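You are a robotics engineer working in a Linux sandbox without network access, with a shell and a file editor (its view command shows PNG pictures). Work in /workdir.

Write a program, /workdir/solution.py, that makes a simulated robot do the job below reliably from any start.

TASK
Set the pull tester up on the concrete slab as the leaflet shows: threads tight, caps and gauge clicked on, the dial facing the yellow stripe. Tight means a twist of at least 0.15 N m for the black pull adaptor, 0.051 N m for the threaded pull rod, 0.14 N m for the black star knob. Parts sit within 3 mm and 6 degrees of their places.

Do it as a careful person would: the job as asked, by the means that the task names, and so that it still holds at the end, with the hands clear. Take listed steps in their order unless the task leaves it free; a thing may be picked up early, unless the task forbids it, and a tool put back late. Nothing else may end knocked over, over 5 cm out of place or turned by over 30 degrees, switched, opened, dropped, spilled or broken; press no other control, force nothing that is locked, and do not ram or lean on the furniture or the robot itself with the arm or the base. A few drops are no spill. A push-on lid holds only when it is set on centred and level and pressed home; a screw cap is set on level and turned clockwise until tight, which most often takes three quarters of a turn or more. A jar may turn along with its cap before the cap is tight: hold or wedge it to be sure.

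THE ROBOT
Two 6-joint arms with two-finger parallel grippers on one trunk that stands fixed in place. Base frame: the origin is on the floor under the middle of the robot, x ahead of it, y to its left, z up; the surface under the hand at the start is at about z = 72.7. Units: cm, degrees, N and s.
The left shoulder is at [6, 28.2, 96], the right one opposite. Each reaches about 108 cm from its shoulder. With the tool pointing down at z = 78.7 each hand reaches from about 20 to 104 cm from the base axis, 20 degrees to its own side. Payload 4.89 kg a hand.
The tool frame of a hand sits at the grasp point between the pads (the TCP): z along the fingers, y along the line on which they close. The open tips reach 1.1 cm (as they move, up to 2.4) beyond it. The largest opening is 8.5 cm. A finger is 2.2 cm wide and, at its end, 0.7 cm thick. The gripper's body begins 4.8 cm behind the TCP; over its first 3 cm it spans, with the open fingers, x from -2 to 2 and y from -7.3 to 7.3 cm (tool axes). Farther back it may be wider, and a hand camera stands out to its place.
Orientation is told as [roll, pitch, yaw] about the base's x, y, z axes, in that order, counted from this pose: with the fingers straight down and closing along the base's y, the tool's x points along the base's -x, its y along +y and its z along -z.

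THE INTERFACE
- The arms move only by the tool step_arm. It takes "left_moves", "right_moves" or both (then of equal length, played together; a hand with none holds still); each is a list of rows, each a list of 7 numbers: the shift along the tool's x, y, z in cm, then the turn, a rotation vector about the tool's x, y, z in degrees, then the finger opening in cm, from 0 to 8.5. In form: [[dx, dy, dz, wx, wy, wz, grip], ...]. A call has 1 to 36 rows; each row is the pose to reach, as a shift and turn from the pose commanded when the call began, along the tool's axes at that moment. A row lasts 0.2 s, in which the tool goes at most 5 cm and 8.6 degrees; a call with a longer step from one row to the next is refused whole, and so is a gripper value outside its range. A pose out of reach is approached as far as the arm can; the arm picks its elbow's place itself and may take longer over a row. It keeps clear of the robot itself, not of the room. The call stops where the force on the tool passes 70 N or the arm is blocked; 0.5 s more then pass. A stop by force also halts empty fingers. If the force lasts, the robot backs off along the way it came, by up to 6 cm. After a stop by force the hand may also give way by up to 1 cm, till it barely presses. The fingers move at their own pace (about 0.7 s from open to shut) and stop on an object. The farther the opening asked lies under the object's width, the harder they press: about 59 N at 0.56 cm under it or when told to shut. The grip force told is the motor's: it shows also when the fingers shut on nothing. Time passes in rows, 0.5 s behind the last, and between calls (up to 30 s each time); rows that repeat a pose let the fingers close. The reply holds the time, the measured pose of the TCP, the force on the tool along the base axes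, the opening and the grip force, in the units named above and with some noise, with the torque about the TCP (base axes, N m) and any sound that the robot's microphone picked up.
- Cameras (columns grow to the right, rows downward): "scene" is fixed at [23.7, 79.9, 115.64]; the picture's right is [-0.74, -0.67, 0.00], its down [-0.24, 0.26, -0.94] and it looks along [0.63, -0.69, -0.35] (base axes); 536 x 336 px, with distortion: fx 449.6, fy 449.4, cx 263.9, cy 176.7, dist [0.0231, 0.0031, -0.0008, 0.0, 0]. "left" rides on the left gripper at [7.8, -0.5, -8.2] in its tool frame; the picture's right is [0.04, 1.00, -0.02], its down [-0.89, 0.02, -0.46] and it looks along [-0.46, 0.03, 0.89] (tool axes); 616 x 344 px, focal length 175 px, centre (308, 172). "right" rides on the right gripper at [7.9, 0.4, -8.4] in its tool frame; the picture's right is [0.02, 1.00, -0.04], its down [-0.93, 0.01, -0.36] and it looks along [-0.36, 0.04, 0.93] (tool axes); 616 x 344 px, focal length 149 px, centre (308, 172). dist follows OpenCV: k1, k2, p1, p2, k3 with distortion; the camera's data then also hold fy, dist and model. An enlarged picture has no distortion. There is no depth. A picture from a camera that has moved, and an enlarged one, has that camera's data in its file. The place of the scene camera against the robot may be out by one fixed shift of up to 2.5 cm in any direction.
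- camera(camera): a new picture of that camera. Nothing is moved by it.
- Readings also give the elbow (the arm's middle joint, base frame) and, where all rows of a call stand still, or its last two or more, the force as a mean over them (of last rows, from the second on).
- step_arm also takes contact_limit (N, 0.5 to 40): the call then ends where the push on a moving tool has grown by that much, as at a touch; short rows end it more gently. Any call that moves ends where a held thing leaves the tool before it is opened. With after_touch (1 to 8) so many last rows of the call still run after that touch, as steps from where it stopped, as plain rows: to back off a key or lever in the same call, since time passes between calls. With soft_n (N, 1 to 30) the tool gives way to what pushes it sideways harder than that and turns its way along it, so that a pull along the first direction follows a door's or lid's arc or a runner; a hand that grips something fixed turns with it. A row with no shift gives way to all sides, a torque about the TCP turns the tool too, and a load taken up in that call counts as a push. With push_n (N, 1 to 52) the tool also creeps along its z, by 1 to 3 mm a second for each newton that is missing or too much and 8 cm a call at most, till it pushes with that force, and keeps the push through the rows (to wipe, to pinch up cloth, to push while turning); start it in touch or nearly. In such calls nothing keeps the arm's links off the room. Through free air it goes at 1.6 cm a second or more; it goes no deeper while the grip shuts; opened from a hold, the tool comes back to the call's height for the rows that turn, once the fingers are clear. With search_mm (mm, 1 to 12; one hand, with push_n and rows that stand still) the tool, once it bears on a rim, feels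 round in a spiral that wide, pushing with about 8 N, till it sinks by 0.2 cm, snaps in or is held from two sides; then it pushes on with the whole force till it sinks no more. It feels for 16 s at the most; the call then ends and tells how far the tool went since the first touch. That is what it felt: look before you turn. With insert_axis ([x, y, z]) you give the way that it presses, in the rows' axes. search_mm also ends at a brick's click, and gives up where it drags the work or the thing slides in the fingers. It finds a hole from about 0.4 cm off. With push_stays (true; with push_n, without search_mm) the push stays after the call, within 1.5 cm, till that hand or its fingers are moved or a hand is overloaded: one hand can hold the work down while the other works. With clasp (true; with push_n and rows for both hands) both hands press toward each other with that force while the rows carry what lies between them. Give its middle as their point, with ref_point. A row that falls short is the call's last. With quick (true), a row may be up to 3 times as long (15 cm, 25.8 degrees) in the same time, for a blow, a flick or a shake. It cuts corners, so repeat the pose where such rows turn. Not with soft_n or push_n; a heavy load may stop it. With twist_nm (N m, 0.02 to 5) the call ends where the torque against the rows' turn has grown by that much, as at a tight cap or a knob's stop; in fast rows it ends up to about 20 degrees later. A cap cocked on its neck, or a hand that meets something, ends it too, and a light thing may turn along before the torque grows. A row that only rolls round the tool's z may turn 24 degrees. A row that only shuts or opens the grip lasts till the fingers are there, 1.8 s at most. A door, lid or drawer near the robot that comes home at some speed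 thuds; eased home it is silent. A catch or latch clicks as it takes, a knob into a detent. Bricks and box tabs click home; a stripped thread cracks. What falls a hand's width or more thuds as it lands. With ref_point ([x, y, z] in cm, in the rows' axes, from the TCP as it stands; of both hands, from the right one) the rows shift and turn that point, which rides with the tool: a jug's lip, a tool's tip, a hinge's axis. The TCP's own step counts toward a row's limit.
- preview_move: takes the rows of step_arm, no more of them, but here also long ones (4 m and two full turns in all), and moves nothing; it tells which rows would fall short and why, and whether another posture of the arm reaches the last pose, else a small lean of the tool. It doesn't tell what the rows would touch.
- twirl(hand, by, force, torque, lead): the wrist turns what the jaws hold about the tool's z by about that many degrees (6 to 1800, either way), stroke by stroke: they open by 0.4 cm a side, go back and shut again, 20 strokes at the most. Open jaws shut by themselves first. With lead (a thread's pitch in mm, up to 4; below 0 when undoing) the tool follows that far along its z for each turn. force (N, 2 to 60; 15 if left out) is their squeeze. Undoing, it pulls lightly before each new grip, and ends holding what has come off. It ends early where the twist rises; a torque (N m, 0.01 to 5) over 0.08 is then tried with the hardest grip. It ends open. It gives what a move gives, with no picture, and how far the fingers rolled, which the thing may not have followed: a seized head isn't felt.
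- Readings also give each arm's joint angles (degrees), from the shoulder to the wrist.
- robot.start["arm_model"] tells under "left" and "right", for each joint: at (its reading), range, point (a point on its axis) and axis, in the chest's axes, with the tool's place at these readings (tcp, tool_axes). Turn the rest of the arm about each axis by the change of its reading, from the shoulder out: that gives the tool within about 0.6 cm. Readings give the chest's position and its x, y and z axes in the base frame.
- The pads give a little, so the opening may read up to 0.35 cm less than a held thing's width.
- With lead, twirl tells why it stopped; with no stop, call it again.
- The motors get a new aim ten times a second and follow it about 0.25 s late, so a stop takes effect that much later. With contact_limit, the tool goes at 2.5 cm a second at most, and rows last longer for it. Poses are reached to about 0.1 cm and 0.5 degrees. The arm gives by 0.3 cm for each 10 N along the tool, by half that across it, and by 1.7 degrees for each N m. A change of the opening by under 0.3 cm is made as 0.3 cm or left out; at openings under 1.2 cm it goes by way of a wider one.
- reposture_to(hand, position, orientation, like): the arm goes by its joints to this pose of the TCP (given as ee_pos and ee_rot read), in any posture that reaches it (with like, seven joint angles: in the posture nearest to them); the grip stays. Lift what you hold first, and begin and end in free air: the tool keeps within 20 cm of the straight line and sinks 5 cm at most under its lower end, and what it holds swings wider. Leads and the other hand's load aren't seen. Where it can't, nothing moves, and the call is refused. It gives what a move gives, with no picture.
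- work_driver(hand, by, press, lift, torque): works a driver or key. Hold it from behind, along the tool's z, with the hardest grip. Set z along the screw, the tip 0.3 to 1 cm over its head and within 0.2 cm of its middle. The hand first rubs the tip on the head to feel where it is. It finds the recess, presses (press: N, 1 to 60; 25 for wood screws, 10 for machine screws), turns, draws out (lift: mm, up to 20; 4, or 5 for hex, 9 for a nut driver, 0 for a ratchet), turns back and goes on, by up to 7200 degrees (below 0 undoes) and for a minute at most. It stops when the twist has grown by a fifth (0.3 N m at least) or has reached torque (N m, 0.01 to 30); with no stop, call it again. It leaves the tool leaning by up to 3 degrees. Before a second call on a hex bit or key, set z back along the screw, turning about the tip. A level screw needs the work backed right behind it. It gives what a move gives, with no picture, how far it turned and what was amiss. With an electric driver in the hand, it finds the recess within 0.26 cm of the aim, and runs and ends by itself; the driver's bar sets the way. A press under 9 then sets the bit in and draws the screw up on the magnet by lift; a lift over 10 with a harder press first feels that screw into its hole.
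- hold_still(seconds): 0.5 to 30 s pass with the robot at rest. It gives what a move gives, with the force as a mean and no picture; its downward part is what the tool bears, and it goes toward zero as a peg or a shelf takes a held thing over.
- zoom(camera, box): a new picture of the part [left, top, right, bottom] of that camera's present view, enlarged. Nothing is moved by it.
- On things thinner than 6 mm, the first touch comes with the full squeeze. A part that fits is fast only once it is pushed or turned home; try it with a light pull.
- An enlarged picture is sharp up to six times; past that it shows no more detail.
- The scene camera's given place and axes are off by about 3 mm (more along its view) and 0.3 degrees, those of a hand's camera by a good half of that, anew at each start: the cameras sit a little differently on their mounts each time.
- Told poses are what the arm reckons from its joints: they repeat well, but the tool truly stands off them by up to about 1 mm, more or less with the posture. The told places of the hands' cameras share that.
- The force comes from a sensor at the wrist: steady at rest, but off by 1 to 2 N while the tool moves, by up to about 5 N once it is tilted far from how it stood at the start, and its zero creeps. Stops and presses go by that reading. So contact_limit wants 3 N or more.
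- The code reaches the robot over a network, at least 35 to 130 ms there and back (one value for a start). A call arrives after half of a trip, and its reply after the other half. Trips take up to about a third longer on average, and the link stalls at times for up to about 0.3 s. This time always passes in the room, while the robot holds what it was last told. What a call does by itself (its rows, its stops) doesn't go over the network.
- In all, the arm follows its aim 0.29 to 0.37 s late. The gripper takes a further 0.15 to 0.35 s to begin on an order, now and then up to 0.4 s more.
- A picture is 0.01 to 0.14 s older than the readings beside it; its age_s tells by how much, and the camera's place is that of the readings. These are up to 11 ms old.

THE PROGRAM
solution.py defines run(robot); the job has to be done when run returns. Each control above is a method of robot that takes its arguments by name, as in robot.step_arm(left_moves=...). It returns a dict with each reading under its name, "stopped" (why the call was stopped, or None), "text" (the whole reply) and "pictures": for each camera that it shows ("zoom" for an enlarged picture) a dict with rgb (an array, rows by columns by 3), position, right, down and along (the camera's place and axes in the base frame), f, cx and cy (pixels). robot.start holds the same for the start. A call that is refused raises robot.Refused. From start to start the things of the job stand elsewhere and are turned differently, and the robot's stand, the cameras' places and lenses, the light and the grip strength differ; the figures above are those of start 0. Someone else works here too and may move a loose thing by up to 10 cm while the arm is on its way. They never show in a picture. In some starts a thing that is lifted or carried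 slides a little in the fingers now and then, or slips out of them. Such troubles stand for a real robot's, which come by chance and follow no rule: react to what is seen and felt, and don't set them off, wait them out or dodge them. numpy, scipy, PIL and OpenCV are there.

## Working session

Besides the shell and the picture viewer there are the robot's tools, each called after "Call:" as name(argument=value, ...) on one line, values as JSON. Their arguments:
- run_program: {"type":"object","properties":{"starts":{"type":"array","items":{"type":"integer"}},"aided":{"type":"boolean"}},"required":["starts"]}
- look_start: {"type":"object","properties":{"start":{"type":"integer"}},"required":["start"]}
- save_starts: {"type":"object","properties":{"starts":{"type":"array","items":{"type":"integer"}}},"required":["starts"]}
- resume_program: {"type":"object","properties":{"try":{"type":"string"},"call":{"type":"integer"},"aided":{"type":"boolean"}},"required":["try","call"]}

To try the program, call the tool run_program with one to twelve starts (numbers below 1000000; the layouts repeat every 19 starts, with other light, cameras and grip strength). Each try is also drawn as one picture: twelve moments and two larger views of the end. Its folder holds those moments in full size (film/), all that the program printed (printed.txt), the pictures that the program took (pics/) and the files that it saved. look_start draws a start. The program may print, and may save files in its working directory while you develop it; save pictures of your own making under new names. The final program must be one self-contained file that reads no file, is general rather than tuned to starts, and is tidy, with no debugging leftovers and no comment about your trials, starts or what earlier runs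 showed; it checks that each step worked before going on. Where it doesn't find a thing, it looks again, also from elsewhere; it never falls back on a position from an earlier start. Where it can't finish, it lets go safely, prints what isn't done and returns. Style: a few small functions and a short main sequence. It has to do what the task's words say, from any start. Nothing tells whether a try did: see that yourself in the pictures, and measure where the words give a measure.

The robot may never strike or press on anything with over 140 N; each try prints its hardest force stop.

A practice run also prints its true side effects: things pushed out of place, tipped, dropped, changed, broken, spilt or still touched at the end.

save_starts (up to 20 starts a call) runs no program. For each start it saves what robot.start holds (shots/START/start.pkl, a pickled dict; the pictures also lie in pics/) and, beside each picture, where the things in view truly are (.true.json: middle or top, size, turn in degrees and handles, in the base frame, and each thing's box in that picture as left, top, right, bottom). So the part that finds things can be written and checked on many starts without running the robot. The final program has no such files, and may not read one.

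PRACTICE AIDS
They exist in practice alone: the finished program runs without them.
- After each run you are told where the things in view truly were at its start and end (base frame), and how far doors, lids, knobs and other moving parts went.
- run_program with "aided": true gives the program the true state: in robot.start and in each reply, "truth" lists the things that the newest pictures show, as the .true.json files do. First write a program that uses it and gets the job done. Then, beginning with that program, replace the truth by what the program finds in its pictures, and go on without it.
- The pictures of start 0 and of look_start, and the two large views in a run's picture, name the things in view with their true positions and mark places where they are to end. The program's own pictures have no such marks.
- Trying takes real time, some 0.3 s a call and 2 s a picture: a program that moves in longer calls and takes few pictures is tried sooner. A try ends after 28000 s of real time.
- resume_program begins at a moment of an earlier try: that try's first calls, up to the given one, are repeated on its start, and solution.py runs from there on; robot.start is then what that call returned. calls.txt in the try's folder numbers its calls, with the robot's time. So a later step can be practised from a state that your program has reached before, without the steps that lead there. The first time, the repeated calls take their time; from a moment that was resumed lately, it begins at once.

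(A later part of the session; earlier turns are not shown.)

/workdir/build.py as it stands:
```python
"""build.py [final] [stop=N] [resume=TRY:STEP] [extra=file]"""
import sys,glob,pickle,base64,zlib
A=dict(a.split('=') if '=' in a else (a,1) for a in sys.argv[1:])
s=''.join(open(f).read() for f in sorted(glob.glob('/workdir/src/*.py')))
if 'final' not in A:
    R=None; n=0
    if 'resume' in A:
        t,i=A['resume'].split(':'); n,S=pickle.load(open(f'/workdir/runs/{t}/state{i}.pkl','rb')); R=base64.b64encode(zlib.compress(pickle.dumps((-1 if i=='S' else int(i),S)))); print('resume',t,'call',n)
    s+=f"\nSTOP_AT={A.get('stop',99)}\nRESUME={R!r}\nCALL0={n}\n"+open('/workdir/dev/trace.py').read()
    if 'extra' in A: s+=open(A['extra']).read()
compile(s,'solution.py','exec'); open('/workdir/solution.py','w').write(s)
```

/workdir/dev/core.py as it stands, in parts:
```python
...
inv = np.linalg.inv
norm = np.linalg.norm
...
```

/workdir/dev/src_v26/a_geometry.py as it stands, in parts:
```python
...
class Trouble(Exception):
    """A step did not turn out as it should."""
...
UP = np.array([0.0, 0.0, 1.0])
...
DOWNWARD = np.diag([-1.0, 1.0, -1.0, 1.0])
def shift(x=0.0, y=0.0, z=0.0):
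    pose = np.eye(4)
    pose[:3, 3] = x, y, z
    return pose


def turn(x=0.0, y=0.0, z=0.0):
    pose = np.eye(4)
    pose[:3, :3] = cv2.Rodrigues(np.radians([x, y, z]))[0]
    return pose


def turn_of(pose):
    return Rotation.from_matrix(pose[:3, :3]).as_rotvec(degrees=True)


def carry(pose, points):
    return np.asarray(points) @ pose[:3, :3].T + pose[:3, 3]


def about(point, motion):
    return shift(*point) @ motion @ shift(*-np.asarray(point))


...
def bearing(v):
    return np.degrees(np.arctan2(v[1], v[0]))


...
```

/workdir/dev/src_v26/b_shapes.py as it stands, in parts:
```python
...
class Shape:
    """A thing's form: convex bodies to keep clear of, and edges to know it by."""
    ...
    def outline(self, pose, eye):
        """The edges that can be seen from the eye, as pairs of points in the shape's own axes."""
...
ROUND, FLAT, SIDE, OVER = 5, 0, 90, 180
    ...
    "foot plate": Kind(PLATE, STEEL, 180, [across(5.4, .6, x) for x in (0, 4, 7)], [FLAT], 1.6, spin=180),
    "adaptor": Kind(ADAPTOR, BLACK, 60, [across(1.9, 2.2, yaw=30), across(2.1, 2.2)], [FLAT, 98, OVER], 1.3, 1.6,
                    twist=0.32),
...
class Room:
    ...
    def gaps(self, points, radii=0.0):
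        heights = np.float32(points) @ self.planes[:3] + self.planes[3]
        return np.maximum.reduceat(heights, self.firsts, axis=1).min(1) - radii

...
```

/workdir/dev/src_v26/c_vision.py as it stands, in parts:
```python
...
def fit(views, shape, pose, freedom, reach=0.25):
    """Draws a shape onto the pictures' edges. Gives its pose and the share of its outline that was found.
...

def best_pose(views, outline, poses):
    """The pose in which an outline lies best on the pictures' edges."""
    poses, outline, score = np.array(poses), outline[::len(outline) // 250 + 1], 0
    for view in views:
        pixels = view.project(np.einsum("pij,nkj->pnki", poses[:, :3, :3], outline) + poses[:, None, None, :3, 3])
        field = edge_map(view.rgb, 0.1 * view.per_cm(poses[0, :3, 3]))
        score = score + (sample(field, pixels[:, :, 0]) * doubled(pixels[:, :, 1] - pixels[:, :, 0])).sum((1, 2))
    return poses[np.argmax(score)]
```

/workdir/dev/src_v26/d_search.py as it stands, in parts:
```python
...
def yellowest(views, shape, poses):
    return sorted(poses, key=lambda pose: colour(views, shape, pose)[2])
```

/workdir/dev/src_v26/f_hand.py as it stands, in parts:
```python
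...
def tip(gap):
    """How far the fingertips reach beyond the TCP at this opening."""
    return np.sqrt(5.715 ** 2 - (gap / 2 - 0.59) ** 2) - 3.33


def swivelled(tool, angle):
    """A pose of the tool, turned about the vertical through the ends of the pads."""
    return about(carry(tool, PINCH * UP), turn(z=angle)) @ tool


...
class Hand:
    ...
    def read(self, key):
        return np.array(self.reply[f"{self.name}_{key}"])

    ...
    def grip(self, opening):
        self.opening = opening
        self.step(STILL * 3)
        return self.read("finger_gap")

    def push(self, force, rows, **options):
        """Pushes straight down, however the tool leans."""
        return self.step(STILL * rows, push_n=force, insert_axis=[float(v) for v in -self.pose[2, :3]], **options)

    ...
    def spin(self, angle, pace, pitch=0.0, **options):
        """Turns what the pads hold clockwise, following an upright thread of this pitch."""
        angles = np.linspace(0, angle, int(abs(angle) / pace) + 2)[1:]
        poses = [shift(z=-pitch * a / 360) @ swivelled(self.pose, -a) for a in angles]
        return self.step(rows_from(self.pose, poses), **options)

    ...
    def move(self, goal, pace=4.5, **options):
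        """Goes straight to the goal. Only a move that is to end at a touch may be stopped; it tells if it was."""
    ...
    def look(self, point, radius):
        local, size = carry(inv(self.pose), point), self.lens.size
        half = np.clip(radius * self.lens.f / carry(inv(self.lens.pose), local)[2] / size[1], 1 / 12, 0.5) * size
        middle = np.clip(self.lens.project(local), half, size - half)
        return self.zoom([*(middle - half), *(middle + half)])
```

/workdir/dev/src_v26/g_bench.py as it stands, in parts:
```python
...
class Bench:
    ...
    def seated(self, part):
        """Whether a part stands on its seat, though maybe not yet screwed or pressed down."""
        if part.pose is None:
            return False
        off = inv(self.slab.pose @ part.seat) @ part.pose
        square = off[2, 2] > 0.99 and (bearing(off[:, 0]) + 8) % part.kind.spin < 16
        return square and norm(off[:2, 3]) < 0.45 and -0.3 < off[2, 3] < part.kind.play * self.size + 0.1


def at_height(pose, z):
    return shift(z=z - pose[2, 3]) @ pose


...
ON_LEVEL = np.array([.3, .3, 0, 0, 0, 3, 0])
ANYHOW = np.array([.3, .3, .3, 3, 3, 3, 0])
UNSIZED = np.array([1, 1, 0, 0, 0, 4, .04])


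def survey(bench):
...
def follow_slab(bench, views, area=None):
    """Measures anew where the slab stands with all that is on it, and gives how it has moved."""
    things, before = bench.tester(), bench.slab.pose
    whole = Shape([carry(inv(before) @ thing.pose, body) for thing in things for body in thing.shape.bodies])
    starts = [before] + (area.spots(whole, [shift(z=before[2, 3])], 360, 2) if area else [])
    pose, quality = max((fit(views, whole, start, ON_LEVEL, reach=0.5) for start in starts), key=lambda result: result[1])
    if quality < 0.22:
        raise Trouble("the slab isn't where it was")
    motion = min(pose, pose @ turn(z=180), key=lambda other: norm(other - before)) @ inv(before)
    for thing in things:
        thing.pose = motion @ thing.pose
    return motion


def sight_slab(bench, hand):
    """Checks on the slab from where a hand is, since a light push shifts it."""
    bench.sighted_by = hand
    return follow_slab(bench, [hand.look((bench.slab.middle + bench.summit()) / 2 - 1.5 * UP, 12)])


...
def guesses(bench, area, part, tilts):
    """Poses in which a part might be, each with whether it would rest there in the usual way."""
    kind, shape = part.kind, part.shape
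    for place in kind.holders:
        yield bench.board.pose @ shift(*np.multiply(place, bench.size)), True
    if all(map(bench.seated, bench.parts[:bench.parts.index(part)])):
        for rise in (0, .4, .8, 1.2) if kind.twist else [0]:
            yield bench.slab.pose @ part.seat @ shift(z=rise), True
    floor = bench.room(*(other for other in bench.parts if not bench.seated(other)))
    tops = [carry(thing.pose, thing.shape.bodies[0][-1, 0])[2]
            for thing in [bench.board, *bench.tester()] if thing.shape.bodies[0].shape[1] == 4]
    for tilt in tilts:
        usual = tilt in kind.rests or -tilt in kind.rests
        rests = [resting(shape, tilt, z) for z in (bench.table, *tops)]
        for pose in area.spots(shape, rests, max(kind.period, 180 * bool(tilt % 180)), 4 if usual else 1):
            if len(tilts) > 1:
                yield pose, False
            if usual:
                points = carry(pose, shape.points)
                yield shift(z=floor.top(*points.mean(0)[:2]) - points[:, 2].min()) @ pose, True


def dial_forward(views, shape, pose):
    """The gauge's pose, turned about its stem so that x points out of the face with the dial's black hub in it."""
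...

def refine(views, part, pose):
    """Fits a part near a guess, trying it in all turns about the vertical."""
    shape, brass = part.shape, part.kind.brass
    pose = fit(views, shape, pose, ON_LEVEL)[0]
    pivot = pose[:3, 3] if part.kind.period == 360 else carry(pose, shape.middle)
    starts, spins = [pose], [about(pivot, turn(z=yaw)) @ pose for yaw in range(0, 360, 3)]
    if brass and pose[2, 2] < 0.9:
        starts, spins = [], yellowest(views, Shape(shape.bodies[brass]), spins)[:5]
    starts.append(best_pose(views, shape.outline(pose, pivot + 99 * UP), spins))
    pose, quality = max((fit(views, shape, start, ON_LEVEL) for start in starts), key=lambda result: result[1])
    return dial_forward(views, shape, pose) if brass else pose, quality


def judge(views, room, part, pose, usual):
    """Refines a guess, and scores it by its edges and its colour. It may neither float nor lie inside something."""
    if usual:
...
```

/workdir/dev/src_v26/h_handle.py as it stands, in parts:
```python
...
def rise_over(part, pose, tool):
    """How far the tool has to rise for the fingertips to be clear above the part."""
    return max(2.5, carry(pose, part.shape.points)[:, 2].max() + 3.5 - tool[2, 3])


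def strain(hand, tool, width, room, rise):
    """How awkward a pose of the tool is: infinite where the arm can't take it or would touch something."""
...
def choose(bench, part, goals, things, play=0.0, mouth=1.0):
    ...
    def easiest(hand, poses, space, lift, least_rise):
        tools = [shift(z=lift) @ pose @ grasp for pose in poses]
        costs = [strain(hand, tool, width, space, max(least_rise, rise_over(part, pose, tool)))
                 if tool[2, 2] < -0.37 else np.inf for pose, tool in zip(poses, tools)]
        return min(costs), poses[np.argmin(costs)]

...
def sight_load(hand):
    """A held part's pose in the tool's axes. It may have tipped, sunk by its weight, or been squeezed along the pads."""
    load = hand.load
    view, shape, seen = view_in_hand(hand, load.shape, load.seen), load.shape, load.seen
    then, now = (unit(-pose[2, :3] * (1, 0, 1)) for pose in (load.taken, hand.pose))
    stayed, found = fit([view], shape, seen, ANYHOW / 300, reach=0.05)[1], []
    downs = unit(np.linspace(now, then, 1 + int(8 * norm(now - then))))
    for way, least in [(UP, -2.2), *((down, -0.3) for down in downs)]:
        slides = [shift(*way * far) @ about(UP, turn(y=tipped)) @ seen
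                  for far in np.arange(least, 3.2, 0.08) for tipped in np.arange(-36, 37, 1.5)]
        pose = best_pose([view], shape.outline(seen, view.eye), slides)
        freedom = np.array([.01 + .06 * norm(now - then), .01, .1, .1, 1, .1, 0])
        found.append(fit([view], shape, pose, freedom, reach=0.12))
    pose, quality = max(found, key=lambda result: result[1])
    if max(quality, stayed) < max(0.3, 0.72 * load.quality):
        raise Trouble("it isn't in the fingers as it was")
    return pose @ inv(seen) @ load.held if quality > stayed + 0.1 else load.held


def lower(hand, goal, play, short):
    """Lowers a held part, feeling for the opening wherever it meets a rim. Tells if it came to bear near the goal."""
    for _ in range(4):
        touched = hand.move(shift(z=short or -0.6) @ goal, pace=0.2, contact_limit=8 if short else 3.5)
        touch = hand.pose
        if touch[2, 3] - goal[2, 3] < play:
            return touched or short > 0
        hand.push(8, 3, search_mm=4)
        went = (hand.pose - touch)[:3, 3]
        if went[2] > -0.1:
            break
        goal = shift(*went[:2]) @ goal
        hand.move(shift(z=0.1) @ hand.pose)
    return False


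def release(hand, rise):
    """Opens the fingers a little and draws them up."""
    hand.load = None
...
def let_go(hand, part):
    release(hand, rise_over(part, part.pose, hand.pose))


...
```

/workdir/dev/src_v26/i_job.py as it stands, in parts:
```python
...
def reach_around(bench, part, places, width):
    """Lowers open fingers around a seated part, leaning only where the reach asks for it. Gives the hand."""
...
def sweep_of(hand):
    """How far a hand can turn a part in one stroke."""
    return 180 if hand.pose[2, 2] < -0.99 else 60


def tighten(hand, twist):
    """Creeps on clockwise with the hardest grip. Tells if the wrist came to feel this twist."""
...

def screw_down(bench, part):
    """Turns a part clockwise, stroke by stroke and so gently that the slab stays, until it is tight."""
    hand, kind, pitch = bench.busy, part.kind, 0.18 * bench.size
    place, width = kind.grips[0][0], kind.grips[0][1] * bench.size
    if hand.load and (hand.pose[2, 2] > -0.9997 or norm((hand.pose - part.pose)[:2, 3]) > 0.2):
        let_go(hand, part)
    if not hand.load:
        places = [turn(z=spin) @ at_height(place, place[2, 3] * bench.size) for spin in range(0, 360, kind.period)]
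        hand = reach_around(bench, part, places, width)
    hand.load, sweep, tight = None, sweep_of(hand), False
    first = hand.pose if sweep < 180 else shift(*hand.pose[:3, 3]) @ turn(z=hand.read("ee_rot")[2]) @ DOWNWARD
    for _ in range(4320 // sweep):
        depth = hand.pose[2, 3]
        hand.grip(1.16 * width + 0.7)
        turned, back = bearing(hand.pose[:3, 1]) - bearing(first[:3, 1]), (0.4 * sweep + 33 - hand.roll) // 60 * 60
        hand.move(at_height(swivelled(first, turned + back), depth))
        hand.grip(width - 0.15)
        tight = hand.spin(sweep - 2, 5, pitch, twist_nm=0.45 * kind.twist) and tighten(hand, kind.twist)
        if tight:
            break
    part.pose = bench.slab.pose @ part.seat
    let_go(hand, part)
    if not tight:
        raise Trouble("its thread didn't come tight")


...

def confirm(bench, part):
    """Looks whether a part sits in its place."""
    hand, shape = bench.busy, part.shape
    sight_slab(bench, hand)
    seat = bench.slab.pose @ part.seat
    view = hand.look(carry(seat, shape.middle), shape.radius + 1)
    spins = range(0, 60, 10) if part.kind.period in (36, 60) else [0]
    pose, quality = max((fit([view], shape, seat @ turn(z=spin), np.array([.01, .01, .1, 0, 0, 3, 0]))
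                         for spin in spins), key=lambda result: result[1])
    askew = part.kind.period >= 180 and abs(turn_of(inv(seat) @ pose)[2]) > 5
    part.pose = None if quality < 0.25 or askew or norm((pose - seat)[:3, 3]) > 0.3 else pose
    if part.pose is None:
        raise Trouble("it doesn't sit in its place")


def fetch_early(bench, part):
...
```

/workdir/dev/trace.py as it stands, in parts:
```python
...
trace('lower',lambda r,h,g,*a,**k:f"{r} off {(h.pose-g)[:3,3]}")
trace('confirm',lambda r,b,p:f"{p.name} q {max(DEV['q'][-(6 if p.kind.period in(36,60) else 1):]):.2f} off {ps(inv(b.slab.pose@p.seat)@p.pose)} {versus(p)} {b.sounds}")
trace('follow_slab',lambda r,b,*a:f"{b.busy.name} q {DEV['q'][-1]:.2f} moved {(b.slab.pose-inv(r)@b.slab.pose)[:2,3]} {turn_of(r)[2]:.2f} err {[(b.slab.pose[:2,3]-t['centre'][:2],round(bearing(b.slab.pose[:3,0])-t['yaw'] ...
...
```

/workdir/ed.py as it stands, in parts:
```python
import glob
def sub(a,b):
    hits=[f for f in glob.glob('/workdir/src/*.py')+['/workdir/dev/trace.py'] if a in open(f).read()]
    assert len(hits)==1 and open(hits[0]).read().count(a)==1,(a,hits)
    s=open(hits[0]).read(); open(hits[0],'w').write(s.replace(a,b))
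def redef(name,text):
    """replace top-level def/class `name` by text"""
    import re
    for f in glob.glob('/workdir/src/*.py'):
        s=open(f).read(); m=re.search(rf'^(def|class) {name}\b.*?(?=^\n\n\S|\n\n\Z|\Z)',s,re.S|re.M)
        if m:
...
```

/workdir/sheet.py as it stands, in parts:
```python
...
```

```bash
cd /workdir && cat > e30.py <<'E'
from ed import *
redef('screw_down','''
def screw_down(bench, part):
    """Turns a part clockwise, stroke by stroke and so gently that the slab stays, until it is tight."""
    hand, kind, pitch = bench.busy, part.kind, 0.18 * bench.size
    place, width = kind.grips[0][0], kind.grips[0][1] * bench.size
    if hand.load and (hand.pose[2, 2] > -0.9997 or norm((hand.pose - part.pose)[:2, 3]) > 0.2):
        let_go(hand, part)
    if not hand.load:
        places = [turn(z=spin) @ at_height(place, place[2, 3] * bench.size) for spin in range(0, 360, kind.period)]
        hand = reach_around(bench, part, places, width)
    hand.load, part.pose, sweep = None, None, sweep_of(hand)
    first = hand.pose if sweep < 180 else shift(*hand.pose[:3, 3]) @ turn(z=hand.read("ee_rot")[2]) @ DOWNWARD
    for _ in range(4320 // sweep):
        depth = hand.pose[2, 3]
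        hand.grip(1.16 * width + 0.7)
        hand.spin((0.4 * sweep + 33 - hand.roll) // 60 * -60, 8)
        hand.move(at_height(swivelled(first, bearing(hand.pose[:3, 1]) - bearing(first[:3, 1])), depth))
        hand.grip(width - 0.15)
        if hand.read("grip_force") < 3:
            raise Trouble("it is no longer on its thread")
        if hand.spin(sweep - 2, 5, pitch, twist_nm=0.45 * kind.twist) and tighten(hand, kind.twist):
            part.pose = bench.slab.pose @ part.seat
            return let_go(hand, part)
    raise Trouble("its thread didn't come tight")
''')
redef('confirm','''
def confirm(bench, part):
    """Looks whether a part sits in its place."""
    hand, shape = bench.busy, part.shape
    sight_slab(bench, hand)
    seat = bench.slab.pose @ part.seat
    view = hand.look(carry(seat, shape.middle), shape.radius + 1)
    spins = range(0, 60, 10) if part.kind.period in (36, 60) else [0]
    pose, quality = best_of(fit([view], shape, seat @ shift(z=rise) @ turn(z=spin), ON_SEAT)
                            for rise in (0, 0.6, 1.2) for spin in spins)
    askew = part.kind.period >= 180 and abs(turn_of(inv(seat) @ pose)[2]) > 5
    part.pose = None if quality < 0.3 or askew or norm((pose - seat)[:3, 3]) > 0.33 else pose
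    if part.pose is None:
        raise Trouble("it doesn't sit in its place")
''')
sub('''UNSIZED = np.array([1, 1, 0, 0, 0, 4, .04])
''','''UNSIZED = np.array([1, 1, 0, 0, 0, 4, .04])
ON_SEAT = np.array([.01, .01, .1, 0, 0, 3, 0])
''')
sub('''def best_pose(views''','''def best_of(fits):
    return max(fits, key=lambda result: result[-1])


def best_pose(views''')
sub("pose, quality = max((fit(views, whole, start, ON_LEVEL, reach=0.5) for start in starts), key=lambda result: result[1])","pose, quality = best_of(fit(views, whole, start, ON_LEVEL, reach=0.5) for start in starts)")
sub("pose, quality = max(found, key=lambda result: result[1])","pose, quality = best_of(found)")
redef('refine','''
def refine(views, part, pose):
    """Fits a part near a guess, trying it in all turns about the vertical."""
    shape, brass = part.shape, part.kind.brass
    pose = fit(views, shape, pose, ON_LEVEL)[0]
    middle, lying = carry(pose, shape.middle), abs(pose[2, 2]) < 0.9
    pivot = pose[:3, 3] if part.kind.period == 360 else middle
    starts = [about(middle, turn(z=yaw)) @ pose for yaw in (0, 180)[:1 + lying]]
    spins = [about(pivot, turn(z=yaw)) @ pose for yaw in range(0, 360, 3)]
    if brass and lying:
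        starts, spins = [], yellowest(views, Shape(shape.bodies[brass]), spins)[:5]
    starts.append(best_pose(views, shape.outline(pose, pivot + 99 * UP), spins))
    pose, quality = best_of(fit(views, shape, start, ON_LEVEL) for start in starts)
    return dial_forward(views, shape, pose) if brass else pose, quality
''')
sub('''        costs = [strain(hand, tool, width, space, max(least_rise, rise_over(part, pose, tool)))
                 if tool[2, 2] < -0.37 else np.inf for pose, tool in zip(poses, tools)]
''','''        tips = list(product((-.8, .8), (-width / 2 - .4, width / 2 + .4), [tip(width) - .3]))
        costs = [strain(hand, tool, width, space, max(least_rise, rise_over(part, pose, tool)))
                 if tool[2, 2] < -0.37 and without.gaps(carry(tool, tips)).min() > 0.4 else np.inf
                 for pose, tool in zip(poses, tools)]
''')
redef('lower','''
def lower(hand, goal, play, short):
    """Lowers a held part, feeling for the opening wherever it meets a rim. Tells if it came to bear near the goal."""
    for _ in range(8):
        height = hand.pose[2, 3]
        touched = hand.move(shift(z=short or -0.6) @ goal, pace=0.2, contact_limit=8 if short else 3.5)
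        touch = hand.pose
        if touch[2, 3] - goal[2, 3] < play:
            return touched or short > 0
        if height - touch[2, 3] < 0.2:
            hand.push(8, 3, search_mm=4)
            went = (hand.pose - touch)[:3, 3]
            if went[2] > -0.1:
                break
            goal = shift(*went[:2]) @ goal
            hand.move(shift(z=0.1) @ hand.pose)
    return False
''')
sub("norm(off[:2, 3]) < 0.45 and","norm(off[:2, 3]) < 0.8 and")
sub("[FLAT, 98, OVER], 1.3, 1.6,","[FLAT, 98, OVER], 1.3, 1.12,")
sub("for rise in (0, .4, .8, 1.2) if kind.twist else [0]:","for rise in np.linspace(0, kind.play * bench.size, 5 if kind.twist else 1):")
sub("(6 if p.kind.period in(36,60) else 1)","(18 if p.kind.period in(36,60) else 3)")
E
python3 e30.py && python3 build.py && cat t6.py && cat devlib.py
```

```text
from devlib import *
g=source(); globals().update({k:v for k,v in g.items() if k[0]!='_'})
G=pickle.load(open('gauges.pkl','rb'))
def ps(P): return f"{P[:3,3].round(1)} yaw {bearing(P[:3,0]):.0f} tilt {np.degrees(np.arccos(np.clip(P[2,2],-1,1))):.0f}"
def pl(p,r): return f"{r.hand.name} w{r.width:.1f} pick {ps(p.pose@r.grasp@DOWNWARD)} put {ps(r.goal@r.grasp@DOWNWARD)} y.z {abs(r.grasp[2,1]):.1f}"
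def layout(s):
    b=bench_of(g,RUNS.get(s,'021_start2')); b.board.shape=Shape(BOARD,b.size)
    L=b.fixtures[3]; L.shape=Shape(L.shape.bodies,1.01/1.04)
    if s in G: b.parts[-1].pose=G[s]
    b.ground=np.array([p.middle[:2] for p in [b.slab]+b.parts if p.pose is not None]); return b
if __name__=='__main__':
  for s in map(int,sys.argv[1:]):
    b=layout(s); t=time.time(); print('--',s,ps(b.slab.pose))
    for p in b.parts:
        if p.pose is None: print('  missing',p.name); continue
        for k in range(3):
            r=plan_seating(b,p,things_at_turn(b,p))
            if r: break
            r=plan_relay(b,p,things_at_turn(b,p))
            if not r: r=plan_relay(b,p,b.things(p)); print('  EARLY')
            if not r: print('  FAIL',p.name,p.middle); break
            print('  relay',p.name,pl(p,r)); p.pose=r.goal
        if r and (k or p.name!='gauge' and (p.pose@r.grasp)[2,2]>-.9): print('  seat',p.name,pl(p,r))
    print('  cpu',round(time.time()-t))
import json,pickle,time,glob,sys
import numpy as np
from PIL import Image
from sheet import sheet
np.set_printoptions(suppress=True,linewidth=170,precision=3)
def pic(path):
    d=json.load(open(path+'.json')); d={k:np.array(v) if isinstance(v,list) else v for k,v in d.items()}
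    d['rgb']=np.array(Image.open(path+'.png').convert('RGB')); return d
import cv2
def overlay(v,P,crop=None,gain=1.0,size=300):
    uv=v.project(P); 
    if crop is None:
        im=np.uint8(np.clip(v.rgb*gain,0,255)); q=uv
    else:
        c=(uv.min(0)+uv.max(0))/2; h=np.ptp(uv,axis=0).max()*crop/2+4; k=size/2/h
        A=np.array([[k,0,size/2-k*c[0]],[0,k,size/2-k*c[1]]]); im=cv2.warpAffine(np.uint8(np.clip(v.rgb*gain,0,255)),A,(size,size),flags=cv2.INTER_CUBIC); q=uv*k+A[:,2]
    im=np.ascontiguousarray(im)
    for u in q:
        if abs(u).max()<5000: cv2.circle(im,(int(round(u[0]*8)),int(round(u[1]*8))),6,(0,255,0),-1,cv2.LINE_AA,3)
    return im
def source():
    g={}; exec(''.join(open(f).read() for f in sorted(glob.glob('/workdir/src/*.py'))),g); return g
def zooms(run):
    """call number -> picture path"""
    calls=[int(l.split()[0]) for l in open(f'/workdir/runs/{run}/calls.txt') if l.split()[-1]=='zoom']
    files=sorted(glob.glob(f'/workdir/runs/{run}/pics/*_zoom.png'),key=lambda f:int(f.split('/')[-1].split('_')[0]))
    return dict(zip(calls[len(calls)-len(files):],[f[:-4] for f in files]))
def bench_of(g,run,i='S'):
    n,S=pickle.load(open(f'/workdir/runs/{run}/state{i}.pkl','rb')); st=int(run.split('start')[1])
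    class R: start=pickle.load(open(f'/workdir/shots/{st%38}/start.pkl','rb'))
    b=g['Bench'](R); b.size=S['size']; b.ground=S['ground']; b.fixtures=[g['Thing'](g['Shape'](*m),p) for m,p in S['fixtures']]; b.slab=b.fixtures[0]; b.board=b.fixtures[S['board']]
    for h,(m,a,o) in zip(b.hands,S['hands']):
        h.mount,h.opening=m,o
        if h.name==S['busy']: b.busy=h
    b.parts=g['list_parts'](b.size)
    for p,q in zip(b.parts,S['parts']): p.pose=q
    b.call=n; return b
def view_of(g,b,run,call):
    side=[l.split()[3] for l in open(f'/workdir/runs/{run}/log.txt') if l.startswith('      . ') and int(l.split()[1])<call][-1]
    return g['View'](pic(zooms(run)[call]),b.hands[side=='r'].mount)
def show(run,calls,w=400,cols=4,out='v1.jpg'):
    z=zooms(run); ims=[cv2.resize(np.array(Image.open(z[c]+'.png').convert('RGB')),(w,w*344//616)) for c in calls]
    return ims
def tile(ims,cols=4,out='v1.jpg'):
    ims=list(ims)+[0*ims[0]]*(-len(ims)%cols)
    Image.fromarray(np.vstack([np.hstack(ims[i:i+cols]) for i in range(0,len(ims),cols)])).save(out,quality=88)
RUNS={0:'020_start0',1:'019_start1',3:'020_start3',4:'020_start4',5:'020_start5',6:'019_start6',7:'017_start7',8:'020_start8',9:'020_start9',10:'016_start10',11:'016_start11',12:'020_start12',13:'020_start13',14:'020_start14',15:'020_start15',16:'019_start16',17:'017_start17',18:'020_start18'}
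def survey_views(g,b,run):
    return [view_of(g,b,run,c) for c in sorted(zooms(run)) if c<=b.call][-16:]
def drops():
    out=[]
    for f in sorted(glob.glob('/workdir/runs/021_*/drops.pkl')):
        run=f.split('/')[-2]
        for r in pickle.load(open(f,'rb')):
            r['run']=run; r['s']=int(run.split('start')[1]); r['true']=r['end'][0]
            if r['true'] and r['true']['centre'][2]>60: out.append(r)
    return out
```

```bash
cd /workdir && (OMP_NUM_THREADS=1 timeout 560 python3 t6.py 0 1 2 3 4 5 6 7 8 > o1.txt 2>&1 &  OMP_NUM_THREADS=1 timeout 560 python3 t6.py 9 10 11 12 13 14 15 16 17 18 > o2.txt 2>&1; wait); cat o1.txt o2.txt | grep -v 'gauge' | sed -E 's/ +/ /g; s/\[[^]]*\] //g' | cut -c1-110 | tr '\n' ';' | sed 's/;--/\n--/g'; grep -c gauge o1.txt o2.txt; grep FAIL o1.txt o2.txt
```

```text
-- 0 yaw -84 tilt 0; EARLY; relay cap left w2.2 pick yaw 154 tilt 40 put yaw -90 tilt 40 y.z 0.0; seat cap left w2.2 pick yaw -20 tilt 5 put yaw -39 tilt 5 y.z 0.0; cpu 41
-- 1 yaw -61 tilt 0; cpu 2
-- 2 yaw -65 tilt 0; cpu 11
-- 3 yaw -55 tilt 0; cpu 3
-- 4 yaw -79 tilt 0; cpu 4
-- 5 yaw -112 tilt 0; cpu 9
-- 6 yaw -84 tilt 0; cpu 10
-- 7 yaw -75 tilt 0; cpu 3
-- 8 yaw -126 tilt 0; cpu 3
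-- 9 yaw -76 tilt 0; cpu 19
-- 10 yaw -73 tilt 0; cpu 15
-- 11 yaw -99 tilt 0; relay cap right w2.1 pick yaw -17 tilt 15 put yaw 30 tilt 15 y.z 0.0; seat cap left w2.1 pick yaw -50 tilt 0 put yaw -54 tilt 0 y.z 0.0; missing cap; cpu 18
-- 12 yaw -93 tilt 0; seat cap right w2.3 pick yaw -0 tilt 40 put yaw 42 tilt 40 y.z 0.0; cpu 9
-- 13 yaw -92 tilt 0; EARLY; cpu 16
-- 14 yaw -92 tilt 0; cpu 2
-- 15 yaw -93 tilt 0; cpu 3
-- 16 yaw -66 tilt 0; cpu 3
-- 17 yaw -132 tilt 0; cpu 3
-- 18 yaw -49 tilt 0; cpu 2;o1.txt:8
o2.txt:10
```

```bash
cd /workdir && cp -r src dev/src_v27
```

```text
(no output)
```

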